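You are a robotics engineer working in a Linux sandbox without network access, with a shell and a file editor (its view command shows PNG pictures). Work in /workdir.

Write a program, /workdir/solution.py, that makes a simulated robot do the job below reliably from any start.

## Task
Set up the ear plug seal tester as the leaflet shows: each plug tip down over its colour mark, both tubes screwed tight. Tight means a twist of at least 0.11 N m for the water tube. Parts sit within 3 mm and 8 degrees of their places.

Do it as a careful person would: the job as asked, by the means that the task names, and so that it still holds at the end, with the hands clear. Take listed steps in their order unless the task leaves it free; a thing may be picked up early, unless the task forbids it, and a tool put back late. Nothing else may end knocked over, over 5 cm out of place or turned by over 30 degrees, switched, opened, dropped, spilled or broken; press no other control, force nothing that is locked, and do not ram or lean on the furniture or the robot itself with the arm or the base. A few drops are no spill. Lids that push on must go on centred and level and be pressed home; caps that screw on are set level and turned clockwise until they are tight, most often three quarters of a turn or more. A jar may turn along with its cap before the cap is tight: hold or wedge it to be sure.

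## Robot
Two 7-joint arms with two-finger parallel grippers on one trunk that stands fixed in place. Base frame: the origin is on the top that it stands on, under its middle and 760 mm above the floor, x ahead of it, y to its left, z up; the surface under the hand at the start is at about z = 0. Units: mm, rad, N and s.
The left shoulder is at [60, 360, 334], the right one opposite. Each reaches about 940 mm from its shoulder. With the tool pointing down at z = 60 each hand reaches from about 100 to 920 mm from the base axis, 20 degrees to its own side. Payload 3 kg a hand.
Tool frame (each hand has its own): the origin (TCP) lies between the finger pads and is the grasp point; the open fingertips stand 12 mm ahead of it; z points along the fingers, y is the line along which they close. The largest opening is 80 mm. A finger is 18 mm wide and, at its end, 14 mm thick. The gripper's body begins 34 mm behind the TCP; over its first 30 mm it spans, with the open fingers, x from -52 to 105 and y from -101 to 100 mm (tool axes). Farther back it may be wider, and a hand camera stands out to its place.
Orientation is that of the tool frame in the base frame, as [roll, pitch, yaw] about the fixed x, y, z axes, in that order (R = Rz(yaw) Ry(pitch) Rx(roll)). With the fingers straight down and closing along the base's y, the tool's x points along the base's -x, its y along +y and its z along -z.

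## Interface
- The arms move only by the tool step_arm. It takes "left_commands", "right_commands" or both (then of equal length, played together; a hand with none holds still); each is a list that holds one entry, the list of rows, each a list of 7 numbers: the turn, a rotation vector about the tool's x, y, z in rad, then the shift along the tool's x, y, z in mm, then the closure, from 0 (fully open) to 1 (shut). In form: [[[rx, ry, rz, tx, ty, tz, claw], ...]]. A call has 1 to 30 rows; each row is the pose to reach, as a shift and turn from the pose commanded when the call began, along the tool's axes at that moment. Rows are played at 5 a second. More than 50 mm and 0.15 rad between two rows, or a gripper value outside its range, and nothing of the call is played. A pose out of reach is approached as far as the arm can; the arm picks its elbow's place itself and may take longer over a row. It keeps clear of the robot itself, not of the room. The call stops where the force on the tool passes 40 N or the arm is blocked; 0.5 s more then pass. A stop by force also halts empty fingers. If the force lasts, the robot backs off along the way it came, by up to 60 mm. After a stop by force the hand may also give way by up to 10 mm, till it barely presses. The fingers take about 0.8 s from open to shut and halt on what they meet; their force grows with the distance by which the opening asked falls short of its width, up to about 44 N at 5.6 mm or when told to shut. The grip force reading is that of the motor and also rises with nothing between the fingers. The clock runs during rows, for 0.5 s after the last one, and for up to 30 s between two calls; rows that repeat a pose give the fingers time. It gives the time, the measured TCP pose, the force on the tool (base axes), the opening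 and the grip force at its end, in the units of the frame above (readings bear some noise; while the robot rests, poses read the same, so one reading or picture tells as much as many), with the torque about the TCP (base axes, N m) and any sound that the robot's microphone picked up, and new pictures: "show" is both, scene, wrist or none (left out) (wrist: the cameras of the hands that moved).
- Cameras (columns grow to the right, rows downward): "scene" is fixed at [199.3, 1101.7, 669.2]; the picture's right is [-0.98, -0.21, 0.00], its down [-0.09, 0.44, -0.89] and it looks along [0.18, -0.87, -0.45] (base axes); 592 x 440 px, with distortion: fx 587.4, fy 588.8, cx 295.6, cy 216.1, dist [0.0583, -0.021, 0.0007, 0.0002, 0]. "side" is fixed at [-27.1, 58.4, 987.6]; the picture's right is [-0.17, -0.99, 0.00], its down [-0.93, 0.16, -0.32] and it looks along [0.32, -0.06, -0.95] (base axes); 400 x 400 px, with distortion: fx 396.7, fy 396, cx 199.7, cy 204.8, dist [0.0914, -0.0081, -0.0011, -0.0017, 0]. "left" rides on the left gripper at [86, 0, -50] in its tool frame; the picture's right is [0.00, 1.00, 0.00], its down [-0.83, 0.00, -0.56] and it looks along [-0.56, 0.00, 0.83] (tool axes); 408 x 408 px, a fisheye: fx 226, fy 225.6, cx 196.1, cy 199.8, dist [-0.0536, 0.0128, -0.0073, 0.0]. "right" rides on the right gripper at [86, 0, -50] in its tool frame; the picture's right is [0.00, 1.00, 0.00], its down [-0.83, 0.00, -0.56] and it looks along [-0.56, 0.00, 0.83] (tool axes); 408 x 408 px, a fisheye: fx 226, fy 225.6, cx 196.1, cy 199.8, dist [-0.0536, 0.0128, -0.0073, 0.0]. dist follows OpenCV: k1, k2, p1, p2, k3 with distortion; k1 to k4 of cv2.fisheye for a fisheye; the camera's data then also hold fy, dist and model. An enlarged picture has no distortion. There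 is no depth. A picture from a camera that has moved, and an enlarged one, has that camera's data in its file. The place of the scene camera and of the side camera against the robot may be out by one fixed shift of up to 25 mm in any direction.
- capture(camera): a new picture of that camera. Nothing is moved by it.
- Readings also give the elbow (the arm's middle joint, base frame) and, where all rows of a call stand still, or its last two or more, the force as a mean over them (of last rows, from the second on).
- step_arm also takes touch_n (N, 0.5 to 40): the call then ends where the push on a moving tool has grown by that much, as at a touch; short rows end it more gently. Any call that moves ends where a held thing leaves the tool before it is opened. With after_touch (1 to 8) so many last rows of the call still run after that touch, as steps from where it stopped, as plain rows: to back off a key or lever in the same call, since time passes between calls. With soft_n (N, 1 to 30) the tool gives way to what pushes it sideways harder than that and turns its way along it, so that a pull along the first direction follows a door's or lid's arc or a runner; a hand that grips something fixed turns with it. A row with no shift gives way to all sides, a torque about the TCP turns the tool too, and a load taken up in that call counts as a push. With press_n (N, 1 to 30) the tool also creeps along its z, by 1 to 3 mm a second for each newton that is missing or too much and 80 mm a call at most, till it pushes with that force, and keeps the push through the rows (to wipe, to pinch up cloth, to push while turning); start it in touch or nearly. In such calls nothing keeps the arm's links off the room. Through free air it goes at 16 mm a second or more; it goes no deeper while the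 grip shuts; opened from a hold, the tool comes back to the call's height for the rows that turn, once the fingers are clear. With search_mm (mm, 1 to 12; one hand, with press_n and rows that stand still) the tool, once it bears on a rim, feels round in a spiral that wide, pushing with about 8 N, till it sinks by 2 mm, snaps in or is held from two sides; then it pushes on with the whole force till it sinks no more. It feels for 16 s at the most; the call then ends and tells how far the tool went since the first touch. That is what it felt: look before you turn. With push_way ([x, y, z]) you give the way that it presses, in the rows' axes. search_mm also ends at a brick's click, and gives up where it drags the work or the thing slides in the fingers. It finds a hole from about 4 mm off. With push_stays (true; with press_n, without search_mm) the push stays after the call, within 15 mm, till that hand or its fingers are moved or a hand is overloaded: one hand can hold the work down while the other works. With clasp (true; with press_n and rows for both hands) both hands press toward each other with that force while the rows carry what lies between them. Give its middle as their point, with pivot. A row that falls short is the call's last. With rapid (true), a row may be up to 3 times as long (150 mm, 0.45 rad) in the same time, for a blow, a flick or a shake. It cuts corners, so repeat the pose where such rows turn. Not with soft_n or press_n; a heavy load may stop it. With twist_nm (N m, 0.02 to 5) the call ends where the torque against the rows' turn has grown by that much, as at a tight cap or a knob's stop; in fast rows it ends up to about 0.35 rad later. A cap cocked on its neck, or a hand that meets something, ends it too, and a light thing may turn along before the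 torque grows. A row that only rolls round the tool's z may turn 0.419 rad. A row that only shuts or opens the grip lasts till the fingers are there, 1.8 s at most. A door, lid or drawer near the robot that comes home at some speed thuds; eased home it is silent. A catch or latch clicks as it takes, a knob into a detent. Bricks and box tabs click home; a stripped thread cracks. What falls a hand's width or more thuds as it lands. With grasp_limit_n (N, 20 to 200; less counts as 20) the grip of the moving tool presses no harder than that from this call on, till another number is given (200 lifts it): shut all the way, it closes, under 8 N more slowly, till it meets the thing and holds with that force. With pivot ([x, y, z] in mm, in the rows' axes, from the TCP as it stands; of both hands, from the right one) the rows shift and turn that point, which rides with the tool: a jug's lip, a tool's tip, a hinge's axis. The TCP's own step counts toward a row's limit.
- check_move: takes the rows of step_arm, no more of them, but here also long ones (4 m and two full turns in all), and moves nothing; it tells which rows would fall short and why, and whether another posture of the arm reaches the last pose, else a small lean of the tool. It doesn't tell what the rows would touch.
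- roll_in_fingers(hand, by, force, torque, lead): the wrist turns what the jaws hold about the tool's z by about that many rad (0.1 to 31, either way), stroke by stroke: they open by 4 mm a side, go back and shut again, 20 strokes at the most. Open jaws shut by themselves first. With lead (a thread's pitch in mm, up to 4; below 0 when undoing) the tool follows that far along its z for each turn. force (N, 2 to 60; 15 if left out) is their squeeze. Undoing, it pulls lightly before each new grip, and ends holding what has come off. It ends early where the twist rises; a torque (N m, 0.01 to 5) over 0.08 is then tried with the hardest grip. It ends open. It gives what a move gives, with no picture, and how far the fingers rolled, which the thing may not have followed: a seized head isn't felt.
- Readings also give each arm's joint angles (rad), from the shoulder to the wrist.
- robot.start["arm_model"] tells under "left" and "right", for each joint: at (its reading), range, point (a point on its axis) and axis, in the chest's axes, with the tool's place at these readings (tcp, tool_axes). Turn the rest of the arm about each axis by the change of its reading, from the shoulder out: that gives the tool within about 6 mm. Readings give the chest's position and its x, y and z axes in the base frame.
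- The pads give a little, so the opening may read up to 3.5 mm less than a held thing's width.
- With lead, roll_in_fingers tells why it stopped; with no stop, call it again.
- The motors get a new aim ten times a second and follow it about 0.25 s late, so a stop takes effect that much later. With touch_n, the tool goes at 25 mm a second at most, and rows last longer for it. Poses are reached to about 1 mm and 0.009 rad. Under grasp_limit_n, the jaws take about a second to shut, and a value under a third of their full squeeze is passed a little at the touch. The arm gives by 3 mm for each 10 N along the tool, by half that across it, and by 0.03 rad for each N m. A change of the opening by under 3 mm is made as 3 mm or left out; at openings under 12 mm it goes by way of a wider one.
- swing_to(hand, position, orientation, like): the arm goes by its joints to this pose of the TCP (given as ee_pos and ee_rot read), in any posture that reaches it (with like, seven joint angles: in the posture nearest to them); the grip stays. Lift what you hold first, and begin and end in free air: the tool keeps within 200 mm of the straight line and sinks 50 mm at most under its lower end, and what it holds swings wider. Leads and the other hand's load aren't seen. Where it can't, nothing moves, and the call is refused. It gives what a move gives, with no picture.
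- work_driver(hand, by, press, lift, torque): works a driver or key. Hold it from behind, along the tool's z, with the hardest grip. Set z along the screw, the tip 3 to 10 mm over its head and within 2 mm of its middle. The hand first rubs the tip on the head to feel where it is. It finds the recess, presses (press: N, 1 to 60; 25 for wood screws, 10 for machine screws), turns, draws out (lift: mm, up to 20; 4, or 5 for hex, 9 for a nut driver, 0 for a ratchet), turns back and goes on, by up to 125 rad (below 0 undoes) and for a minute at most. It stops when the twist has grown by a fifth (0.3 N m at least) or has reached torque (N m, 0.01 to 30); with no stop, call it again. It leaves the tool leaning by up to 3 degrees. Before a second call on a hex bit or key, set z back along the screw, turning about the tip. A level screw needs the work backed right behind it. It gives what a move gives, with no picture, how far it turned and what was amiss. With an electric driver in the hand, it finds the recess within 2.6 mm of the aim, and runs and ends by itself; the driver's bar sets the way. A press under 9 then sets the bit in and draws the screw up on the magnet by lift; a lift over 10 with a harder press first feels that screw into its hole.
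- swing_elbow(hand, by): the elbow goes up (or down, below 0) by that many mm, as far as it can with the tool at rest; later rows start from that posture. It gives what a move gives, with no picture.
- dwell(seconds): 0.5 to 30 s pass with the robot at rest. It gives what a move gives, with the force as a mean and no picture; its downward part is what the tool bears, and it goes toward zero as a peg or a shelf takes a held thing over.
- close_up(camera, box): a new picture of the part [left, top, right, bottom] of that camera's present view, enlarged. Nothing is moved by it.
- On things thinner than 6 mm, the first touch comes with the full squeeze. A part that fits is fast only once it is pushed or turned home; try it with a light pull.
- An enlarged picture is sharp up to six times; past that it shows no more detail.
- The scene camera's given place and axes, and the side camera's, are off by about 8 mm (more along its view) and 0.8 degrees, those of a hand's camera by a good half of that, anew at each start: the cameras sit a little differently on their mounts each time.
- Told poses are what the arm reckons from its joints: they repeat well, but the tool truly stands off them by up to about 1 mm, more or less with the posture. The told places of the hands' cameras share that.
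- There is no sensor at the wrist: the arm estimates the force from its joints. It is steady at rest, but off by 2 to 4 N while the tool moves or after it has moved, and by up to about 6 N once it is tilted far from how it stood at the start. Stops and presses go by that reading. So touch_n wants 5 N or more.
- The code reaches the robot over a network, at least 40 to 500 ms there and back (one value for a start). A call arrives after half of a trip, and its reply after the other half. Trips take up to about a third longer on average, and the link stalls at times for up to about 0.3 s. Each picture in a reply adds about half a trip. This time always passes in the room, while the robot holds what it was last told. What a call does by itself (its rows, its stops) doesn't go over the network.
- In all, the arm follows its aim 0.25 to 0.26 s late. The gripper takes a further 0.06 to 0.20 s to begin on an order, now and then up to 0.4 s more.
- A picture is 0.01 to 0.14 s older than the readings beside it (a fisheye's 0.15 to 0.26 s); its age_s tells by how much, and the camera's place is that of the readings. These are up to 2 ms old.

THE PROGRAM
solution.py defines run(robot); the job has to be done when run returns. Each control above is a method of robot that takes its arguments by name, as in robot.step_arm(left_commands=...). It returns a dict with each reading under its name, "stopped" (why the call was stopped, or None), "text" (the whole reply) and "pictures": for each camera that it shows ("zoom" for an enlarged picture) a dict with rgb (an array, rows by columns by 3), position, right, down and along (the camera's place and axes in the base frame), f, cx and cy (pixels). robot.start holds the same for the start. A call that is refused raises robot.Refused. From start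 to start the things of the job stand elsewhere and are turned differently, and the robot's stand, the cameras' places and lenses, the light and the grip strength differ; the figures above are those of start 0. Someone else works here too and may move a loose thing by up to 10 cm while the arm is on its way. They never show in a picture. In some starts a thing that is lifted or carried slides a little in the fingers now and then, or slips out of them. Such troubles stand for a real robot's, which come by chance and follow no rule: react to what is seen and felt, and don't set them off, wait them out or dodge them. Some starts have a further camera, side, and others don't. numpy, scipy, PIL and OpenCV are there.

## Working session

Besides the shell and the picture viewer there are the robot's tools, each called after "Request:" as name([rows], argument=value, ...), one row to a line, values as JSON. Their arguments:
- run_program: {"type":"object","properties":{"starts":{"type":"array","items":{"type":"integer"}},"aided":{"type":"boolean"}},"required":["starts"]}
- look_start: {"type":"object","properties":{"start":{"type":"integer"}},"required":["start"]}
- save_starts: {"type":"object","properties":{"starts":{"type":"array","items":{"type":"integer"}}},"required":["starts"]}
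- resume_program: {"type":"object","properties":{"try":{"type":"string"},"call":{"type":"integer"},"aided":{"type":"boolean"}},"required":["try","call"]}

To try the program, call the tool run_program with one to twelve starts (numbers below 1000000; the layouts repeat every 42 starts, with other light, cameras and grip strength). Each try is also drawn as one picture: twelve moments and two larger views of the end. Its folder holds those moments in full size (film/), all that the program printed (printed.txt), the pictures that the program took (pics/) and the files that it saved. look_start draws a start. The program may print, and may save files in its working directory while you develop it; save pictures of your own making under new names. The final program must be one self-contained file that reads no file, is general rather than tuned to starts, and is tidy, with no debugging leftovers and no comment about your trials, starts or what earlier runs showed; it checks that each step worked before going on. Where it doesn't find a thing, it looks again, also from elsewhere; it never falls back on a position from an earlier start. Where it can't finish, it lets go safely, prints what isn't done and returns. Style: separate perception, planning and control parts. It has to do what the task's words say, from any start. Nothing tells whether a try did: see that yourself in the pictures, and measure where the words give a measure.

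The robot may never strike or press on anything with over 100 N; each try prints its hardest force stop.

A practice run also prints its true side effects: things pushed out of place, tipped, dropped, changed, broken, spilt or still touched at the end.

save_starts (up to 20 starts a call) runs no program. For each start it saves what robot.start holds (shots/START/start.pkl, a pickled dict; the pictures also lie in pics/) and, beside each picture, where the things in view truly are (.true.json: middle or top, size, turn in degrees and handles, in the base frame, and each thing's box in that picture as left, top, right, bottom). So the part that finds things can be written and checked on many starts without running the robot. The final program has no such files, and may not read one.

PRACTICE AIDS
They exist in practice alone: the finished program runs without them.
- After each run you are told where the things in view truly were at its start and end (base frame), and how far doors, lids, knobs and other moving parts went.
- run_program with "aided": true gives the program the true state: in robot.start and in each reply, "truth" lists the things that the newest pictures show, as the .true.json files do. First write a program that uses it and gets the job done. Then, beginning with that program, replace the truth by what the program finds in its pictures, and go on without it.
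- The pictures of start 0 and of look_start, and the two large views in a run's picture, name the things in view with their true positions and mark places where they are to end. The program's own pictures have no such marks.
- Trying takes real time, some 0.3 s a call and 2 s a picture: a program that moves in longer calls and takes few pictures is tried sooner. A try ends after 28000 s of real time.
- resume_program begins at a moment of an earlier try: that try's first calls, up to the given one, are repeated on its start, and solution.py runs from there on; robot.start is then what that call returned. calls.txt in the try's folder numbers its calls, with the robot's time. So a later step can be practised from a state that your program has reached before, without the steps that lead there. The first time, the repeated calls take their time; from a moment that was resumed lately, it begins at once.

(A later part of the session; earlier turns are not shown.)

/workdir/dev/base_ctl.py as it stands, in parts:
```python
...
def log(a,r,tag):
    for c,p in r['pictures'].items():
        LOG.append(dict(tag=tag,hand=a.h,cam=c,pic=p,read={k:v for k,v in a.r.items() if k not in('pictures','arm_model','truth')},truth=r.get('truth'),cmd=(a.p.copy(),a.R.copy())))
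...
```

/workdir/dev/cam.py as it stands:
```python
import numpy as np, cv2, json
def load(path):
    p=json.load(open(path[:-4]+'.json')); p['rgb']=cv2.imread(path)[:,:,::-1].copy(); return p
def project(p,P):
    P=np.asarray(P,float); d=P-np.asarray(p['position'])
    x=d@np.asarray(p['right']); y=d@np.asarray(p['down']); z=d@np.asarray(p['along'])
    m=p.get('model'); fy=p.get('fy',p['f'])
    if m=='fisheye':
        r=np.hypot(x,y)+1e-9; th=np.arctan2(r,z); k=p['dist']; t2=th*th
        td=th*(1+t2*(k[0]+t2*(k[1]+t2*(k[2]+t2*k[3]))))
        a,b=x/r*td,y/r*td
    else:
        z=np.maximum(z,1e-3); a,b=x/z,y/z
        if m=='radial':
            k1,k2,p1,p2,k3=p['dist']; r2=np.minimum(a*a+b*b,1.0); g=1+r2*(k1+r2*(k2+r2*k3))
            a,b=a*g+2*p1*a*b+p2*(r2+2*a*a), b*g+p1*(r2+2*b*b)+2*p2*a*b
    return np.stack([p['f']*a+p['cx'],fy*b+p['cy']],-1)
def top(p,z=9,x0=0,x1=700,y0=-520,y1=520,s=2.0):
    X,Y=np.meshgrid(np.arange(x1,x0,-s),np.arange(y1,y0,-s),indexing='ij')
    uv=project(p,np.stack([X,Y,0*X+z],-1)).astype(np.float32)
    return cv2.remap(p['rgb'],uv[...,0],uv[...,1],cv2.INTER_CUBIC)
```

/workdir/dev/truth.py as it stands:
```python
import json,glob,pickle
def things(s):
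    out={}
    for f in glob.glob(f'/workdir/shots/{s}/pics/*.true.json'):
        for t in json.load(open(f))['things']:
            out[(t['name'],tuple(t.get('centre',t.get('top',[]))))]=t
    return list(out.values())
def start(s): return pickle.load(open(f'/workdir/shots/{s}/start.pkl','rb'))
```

View /workdir/tmp/a.png

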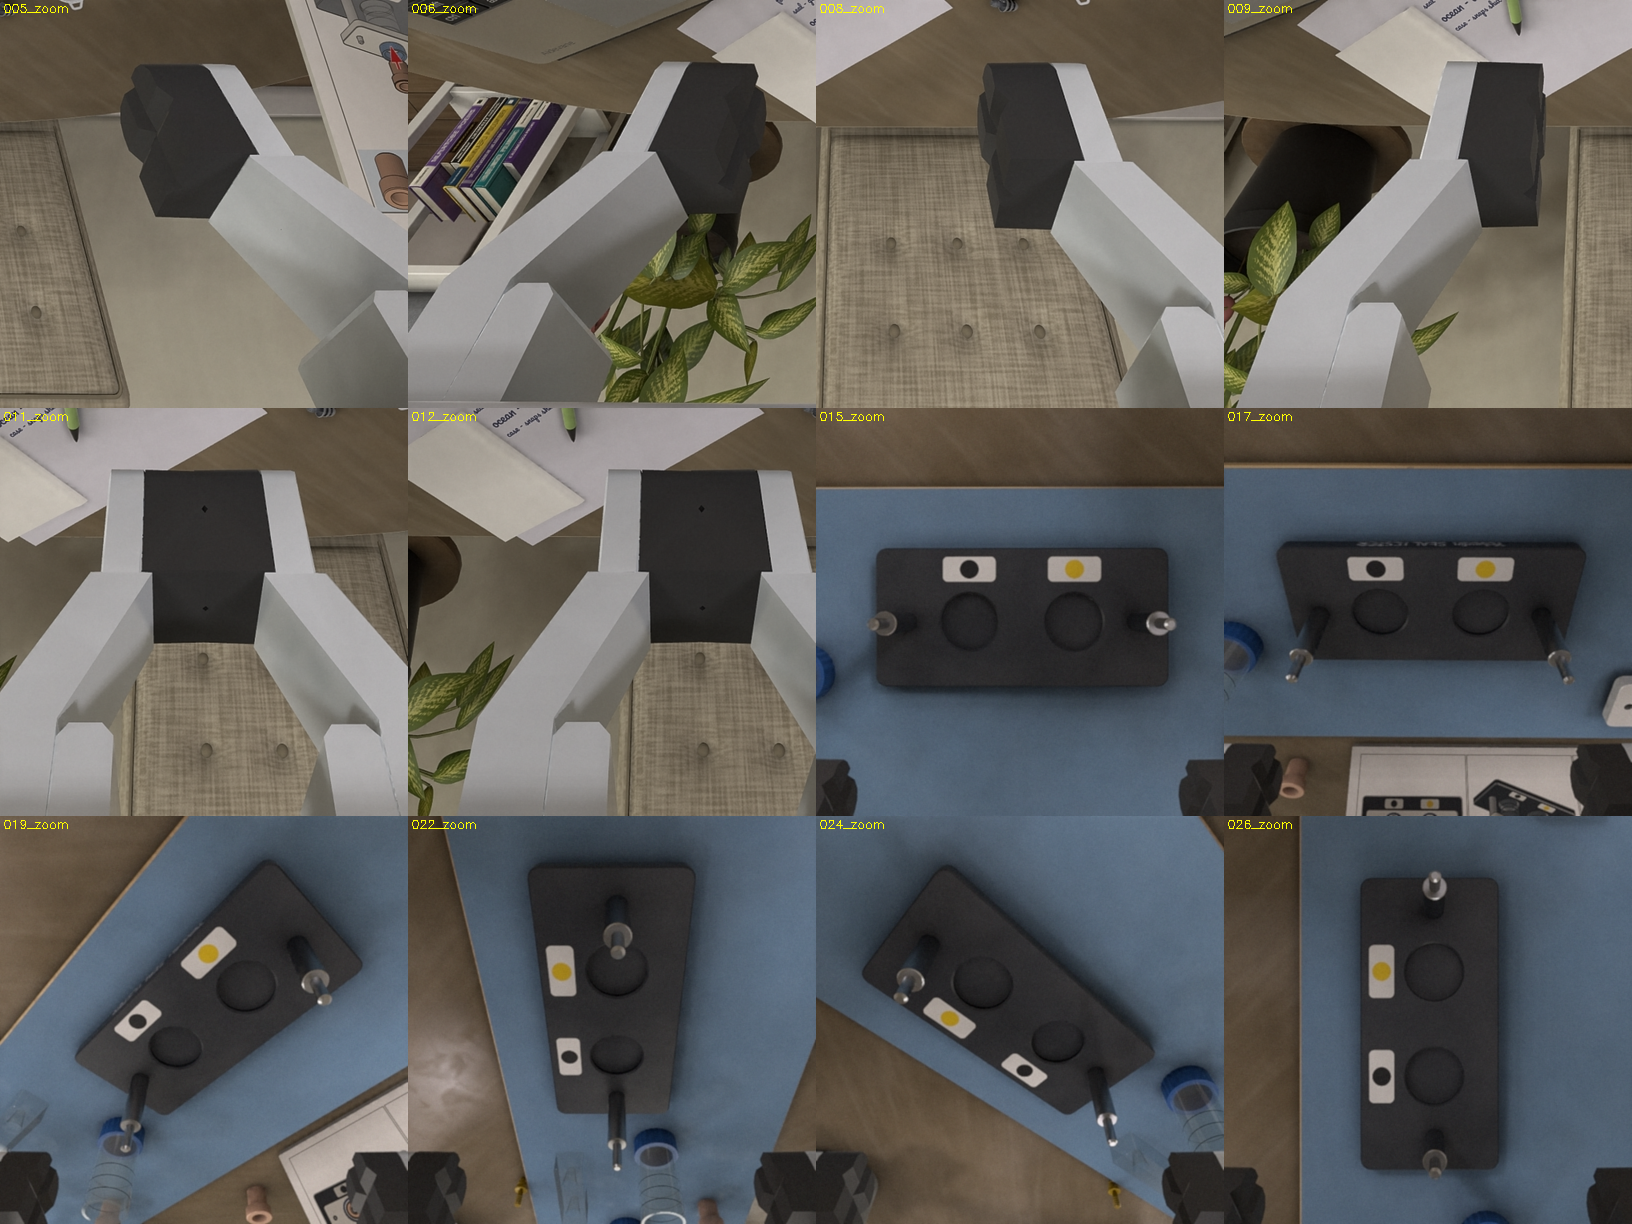

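View /workdir/tmp/b.png

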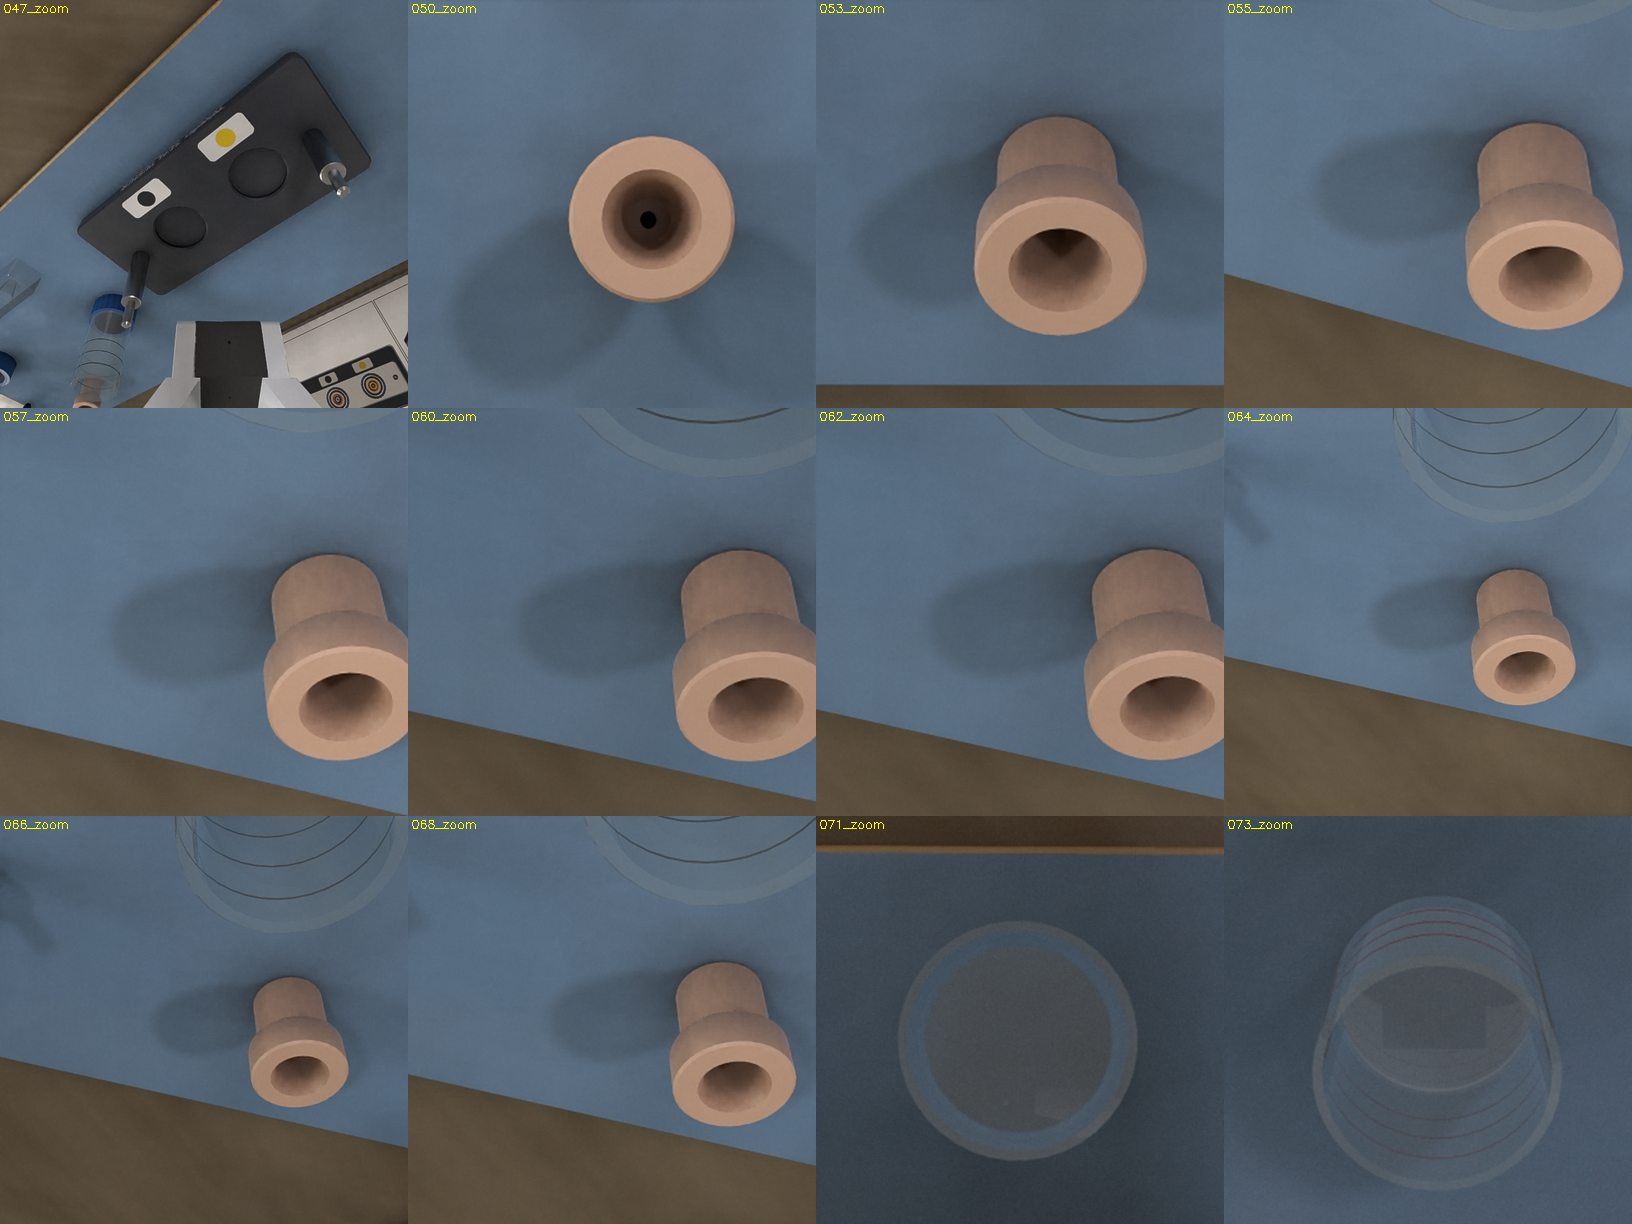

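```bash
cd /workdir/dev; cat > cal0.py <<'E'
import pickle,numpy as np,cv2,sys
from scipy.spatial.transform import Rotation as Ro
from scipy.optimize import least_squares
from scipy.ndimage import map_coordinates
from cam import *
np.set_printoptions(precision=2,suppress=True,linewidth=150)
def disc(p,P):
    im=p['rgb'][...,2].astype(float); uv=project(p,P)
    # holes in bright labels
    m=(im>0.6*np.percentile(im[max(0,int(uv[1])-25):int(uv[1])+25,max(0,int(uv[0])-25):int(uv[0])+25],97)).astype(np.uint8)
    n,lab,st,c=cv2.connectedComponentsWithStats(1-m,connectivity=4)
    k=min([i for i in range(1,n) if 60<st[i,4]<3000],key=lambda i:np.linalg.norm(c[i]-uv)); c=c[k]; r=np.sqrt(st[k,4]/np.pi)
    a=np.linspace(0,2*np.pi,60,endpoint=False); rr=np.arange(0.6*r,1.35*r,0.1)
    X=c[0]+np.cos(a)[:,None]*rr; Y=c[1]+np.sin(a)[:,None]*rr
    g=np.gradient(map_coordinates(cv2.GaussianBlur(im,(0,0),0.6),[Y,X],order=3),axis=1); j=g.argmax(1)
    pts=np.stack([X[np.arange(60),j],Y[np.arange(60),j]],1).astype(np.float32)
    return np.array(cv2.fitEllipse(pts)[0])
def corr(p,x):
    q=dict(p); A=np.array([p['right'],p['down'],p['along']]).T
    q['position']=p['position']+A@x[:3]; q['right'],q['down'],q['along']=(A@Ro.from_rotvec(x[3:6]/1000).as_matrix()).T
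    return q
def calib(L,h,M=np.array([[260,34,21],[260,-34,21.]]),v=False):
    V=[(e['pic'],np.array([disc(e['pic'],m) for m in M])) for e in L if e['hand']==h and e['tag']=='stand']
    f=lambda x:np.concatenate([(project(corr(p,x),x[6:].reshape(2,3))-uv).ravel() for p,uv in V])
    s=least_squares(f,np.r_[np.zeros(6),M.ravel()])
    if v: print(h,s.x,np.linalg.norm(s.x[6:9]-s.x[9:]),'\n',s.fun,'\nsd',np.sqrt(np.diag(np.linalg.inv(s.jac.T@s.jac)))*s.fun.std()*1.3)
    return s.x
if __name__=='__main__':
    L=pickle.load(open(sys.argv[1],'rb'))
    for e in L:
        if e['tag']=='stand':
            h=e['hand'];d=e['read'];p=e['pic'];R=Ro.from_euler('xyz',d[h+'_ee_rot']).as_matrix()
            print(h,R.T@(p['position']-d[h+'_ee_pos']),e['cmd'][1].T@(p['position']-e['cmd'][0]),1000*e['cmd'][1].T@p['along'],np.array(d[h+'_joint angles']))
    for h in ('left','right'): calib(L,h,v=True)
E
python3 cal0.py ../runs/007_start1/log.pkl; python3 -c "
from truth import *
import collections,pickle
c=collections.defaultdict(lambda:collections.defaultdict(list))
for s in range(42):
    for t in things(s):
        if t['name'] not in ('tester deck','drip cup','model ear canal','test ear plug','water tube') and 'key' not in t['name'] and 'button' not in t['name']: c[t['name']][tuple(t['centre'])+(t.get('yaw'),)].append(s)
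for k,v in c.items(): print(k,{a:(b if len(b)<4 else len(b)) for a,b in v.items()})
seen={}
for e in pickle.load(open('../runs/007_start1/log.pkl','rb')):
    for t in e['truth']: seen[t['name']]=t
for k,t in seen.items():
    if k not in c: print(t)
"
```

```text
left [ 86.24  -0.15 -50.95] [ 86.08   0.1  -50.42] [-564.15   -1.1   825.67] [0.5  0.16 0.26 2.22 0.39 1.24 0.56]
left [ 86.    -0.05 -50.8 ] [ 85.78   0.   -51.04] [-563.    -3.   826.5] [ 0.65 -0.17  0.46  2.7   0.14  0.59  1.  ]
left [ 86.14  -0.01 -50.5 ] [ 86.02   0.08 -50.44] [-563.59   -2.17  826.1 ] [ 0.72 -0.23  0.32  2.77  0.13  0.59  0.13]
left [ 86.2    0.37 -50.7 ] [ 86.28   0.71 -50.54] [-562.5    -1.35  826.7 ] [ 0.76 -0.2   0.17  2.75  0.06  0.59 -0.69]
left [ 86.46  -0.07 -50.55] [ 85.79   0.03 -50.84] [-558.32    1.19  829.7 ] [ 0.8  -0.09  0.08  2.64  0.01  0.6  -1.52]
left [ 86.48   0.33 -50.42] [ 86.8    0.2  -50.41] [-563.65    1.4   826.01] [ 0.92  0.26  0.23  2.07 -0.29  1.4  -0.28]
left [ 85.89   0.12 -50.8 ] [ 85.67   0.17 -50.34] [-563.25   -2.95  826.3 ] [ 0.91 -0.06  0.2   2.6   0.02  0.6   1.79]
right [ 84.91  -0.89 -50.51] [ 84.46  -0.9  -50.19] [-560.6   -3.2  828.1] [0.36 0.18 0.41 2.22 0.36 1.24 0.58]
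right [ 84.8   -0.98 -49.67] [ 85.08  -0.4  -49.34] [-564.4   -3.9  825.5] [ 0.5  -0.18  0.62  2.7   0.18  0.6   0.97]
right [ 86.02  -1.49 -49.74] [ 85.55  -1.43 -49.74] [-560.47   -3.09  828.1 ] [ 0.6  -0.23  0.45  2.77  0.18  0.59  0.09]
right [ 87.25  -1.07 -49.56] [ 86.38  -1.11 -49.84] [-559.01   -6.45  829.2 ] [ 0.65 -0.2   0.3   2.75  0.09  0.59 -0.71]
right [ 87.72  -0.23 -49.88] [ 87.51  -0.66 -49.94] [-556.96   -1.48  830.5 ] [ 0.69 -0.09  0.2   2.64  0.02  0.6  -1.53]
right [ 86.67  -1.32 -49.15] [ 86.2   -0.2  -49.37] [-561.59   -7.    827.42] [ 0.82  0.27  0.34  2.06 -0.32  1.4  -0.25]
right [ 84.94   0.22 -49.8 ] [ 85.34   0.37 -49.04] [-563.39    1.24  826.2 ] [ 1.53 -0.06 -0.43  2.6  -0.04  0.6   1.84]
left [  2.96  -3.63  13.4   -4.86  -8.61  16.22 265.86  33.62  23.19 264.64 -30.94  23.  ] 64.57397203967618 
 [ 0.25  0.11  0.51  0.05  0.12 -0.24 -0.09 -0.2   0.45  0.13  0.13  0.14 -0.06  0.23 -0.06  0.24  0.12 -0.09  0.44 -0.16 -0.51  0.15 -0.6  -0.3
 -0.25 -0.08 -0.4   0.  ] 
sd [ 0.94  1.73 10.78  6.97  3.75 10.97  1.26  1.7   0.54  1.51  1.33  0.49]
right [ -4.09   1.28   8.61   8.47  -8.33   2.25 266.25  31.97  21.67 265.85 -33.14  21.79] 65.1074808466778 
 [-0.09 -0.13  0.09 -0.12 -0.1   0.03 -0.12  0.05  0.18 -0.07  0.14  0.01 -0.1   0.09 -0.21 -0.02  0.09 -0.04  0.2  -0.12 -0.17  0.06  0.04  0.19
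  0.08 -0.01 -0.    0.08] 
sd [0.42 0.76 3.87 2.86 1.59 4.47 0.53 0.5  0.2  0.47 0.58 0.23]
tester leaflet {(560.0, 135.0, 133.0, -90.0): 30, (510.0, 135.0, 133.0, -90.0): [2], (560.0, 186.0, 133.0, -91.0): [11], (508.0, 138.0, 133.0, -90.0): [13], (510.0, 185.0, 133.0, -90.0): 4, (557.0, 122.0, 133.0, -90.0): [23], (560.0, 185.0, 133.0, -90.0): [24], (560.0, 124.0, 133.0, -90.0): [27], (561.0, 134.0, 133.0, -91.0): [33], (560.0, 140.0, 133.0, -90.0): [35]}
ear plug case lid {(653.0, -137.0, 28.0, None): 20, (603.0, -137.0, 28.0, None): [13], (603.0, -87.0, 28.0, None): [15, 26], (653.0, -87.0, 28.0, None): [24]}
usb plug {(540.0, -426.0, 47.0, -154.0): 32, (490.0, -426.0, 47.0, -154.0): [2, 13], (540.0, -376.0, 47.0, -154.0): [11, 24], (490.0, -376.0, 47.0, -154.0): [34]}
laptop power plug {(463.0, -468.0, 78.0, -154.0): 24, (463.0, -418.0, 78.0, -154.0): [11, 24], (413.0, -468.0, 78.0, -154.0): [13], (413.0, -418.0, 78.0, -154.0): [34]}
computer mouse {(474.0, -401.0, 17.0, -141.0): 14, (424.0, -401.0, 17.0, -141.0): [13]}
ear plug case {(656.0, -136.0, 8.0, -73.0): 14, (655.0, -136.0, 8.0, -73.0): [9, 14, 39], (606.0, -136.0, 8.0, -73.0): [13], (606.0, -86.0, 8.0, -73.0): [15, 26], (655.0, -86.0, 8.0, -73.0): [24]}
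sheet of notes {(680.0, -398.0, 0.0, None): [2], (680.0, -348.0, 0.0, None): [15, 20, 26]}
ballpoint pen {(640.0, -381.0, 5.0, 3.0): [2], (690.0, -381.0, 5.0, 3.0): 7, (640.0, -331.0, 5.0, 3.0): [15, 20, 26]}
folded shot list {(757.0, -464.0, 1.0, None): [2], (757.0, -414.0, 1.0, None): [20]}
mouse wheel {(455.0, -416.0, 24.0, None): 5}
camera cable {(414.0, -531.0, 132.0, None): 6}
camera swivel arm {(306.0, -585.0, 383.0, None): [4, 8]}
three-flange ear plug {(709.0, -181.0, 6.0, 68.0): 14, (687.0, -71.0, 6.0, -67.0): 7, (659.0, -131.0, 6.0, 68.0): [15, 26], (637.0, -21.0, 6.0, -67.0): [15, 26], (709.0, -131.0, 6.0, 68.0): [24]}
camera head {(303.0, -595.0, 386.0, None): [8]}
pocket camera {(300.0, -601.0, 334.0, -112.0): [8]}
laptop touchpad {(608.0, -523.0, 38.0, None): [20]}
{'name': 'tester deck', 'centre': [381.0, 230.0, 27.0], 'size': [172.0, 48.0, 20.0], 'yaw': -90.0, 'tilt': 0, 'foot_top_z': [17.0, 37.0]}
{'name': 'drip cup', 'centre': [240.0, 287.0, 29.0], 'size': [36.0, 36.0, 40.0], 'yaw': 158.0, 'tilt': 0, 'foot_top_z': [9.0, 49.0]}
{'name': 'model ear canal', 'centre': [394.0, -249.0, 24.0], 'size': [26.0, 26.0, 30.0], 'yaw': 60.0, 'tilt': 0, 'foot_top_z': [9.0, 39.0]}
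{'name': 'test ear plug', 'centre': [377.0, -342.0, 24.0], 'size': [12.0, 12.0, 30.0], 'yaw': -10.0, 'tilt': 0, 'foot_top_z': [9.0, 39.0]}
{'name': 'water tube', 'centre': [308.0, -297.0, 46.0], 'size': [39.0, 39.0, 74.0], 'yaw': 110.0, 'tilt': 0, 'foot_top_z': [9.0, 83.0]}
{'name': 'right mouse button', 'centre': [448.0, -404.0, 25.0], 'handles': [[443.0, -406.0, 27.0]], 'moves': 'slides', 'axis': [0.0, 0.0, -1.0], 'now': -0.0, 'shut_open': [0.0, 1.0]}
{'name': 'tester stand', 'centre': [294.0, 0.0, 47.0], 'size': [190.0, 90.0, 76.0], 'yaw': -90.0, 'tilt': 0, 'foot_top_z': [9.0, 85.0]}
{'name': 'blue parts board', 'centre': [325.0, 0.0, 14.0], 'size': [700.0, 240.0, 28.0], 'yaw': -90.0, 'tilt': 0, 'foot_top_z': [0.0, 28.0]}
{'name': 'demonstration ear block', 'centre': [265.0, 484.0, 21.0], 'size': [76.0, 112.0, 42.0], 'yaw': -90.0, 'tilt': 0, 'foot_top_z': [0.0, 42.0]}
{'name': 'left mouse button', 'centre': [466.0, -426.0, 25.0], 'handles': [[463.0, -431.0, 27.0]], 'moves': 'slides', 'axis': [0.0, 0.0, -1.0], 'now': -0.0, 'shut_open': [0.0, 1.0]}
```

```bash
cd /workdir/dev; cat > ov.py <<'E'
from truth import *; from cam import *; from mont import mont
from scipy.spatial.transform import Rotation as Ro
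import itertools
def drawbox(im,p,c,h,R,col,k):
    S=np.array(list(itertools.product([-1,1],repeat=3)))
    P=np.array(c)+(S*h)@R.T
    for i in range(8):
        for j in range(i):
            if abs(S[i]-S[j]).sum()==2:
                Q=np.linspace(P[i],P[j],12); Q=Q[(Q-p['position'])@p['along']>50]
                if len(Q)>1: cv2.polylines(im,[(project(p,Q)*k).astype(np.int32)],False,col,1,cv2.LINE_AA)
E=lambda *a:Ro.from_euler('ZYX',a,degrees=True).as_matrix()
B=[([-35,0,400],[35,35,400],E(0,0,0)),([0,0,50],[62,50,50],E(0,0,0)),
   ([474,-401,17],[48,29,17],E(-141,0,0)),([265,484,21],[56,38,21],E(0,0,0)),
   ([541,135,133],[3,210,153],E(0,30,0)),
   ([610,-590,45],[125,170,45],E(26,0,0)),([500,-640,160],[25,170,160],E(26,0,0)),
   ([300,-600,205],[35,35,205],E(0,0,0)),([300,-600,20],[100,100,20],E(0,0,0))]
ims=[]
for s,c in [(0,'scene'),(11,'side'),(5,'side'),(10,'side'),(30,'scene'),(2,'side')]:
    d=start(s);p=d['pictures'][c]; k=1.3; im=cv2.resize(p['rgb'][:,:,::-1],None,fx=k,fy=k)[:520,:]
    off=np.array({11:[0,50,0],2:[-50,0,0]}.get(s,[0,0,0]))
    for c,h,R in B: drawbox(im,p,c+off,h,R,(0,255,255),k)
    ims.append(im)
cv2.imwrite('../tmp/a.png',np.vstack([np.hstack(ims[:3]),np.hstack(ims[3:])]))
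E
python3 ov.py
```

```text
(no output)
```

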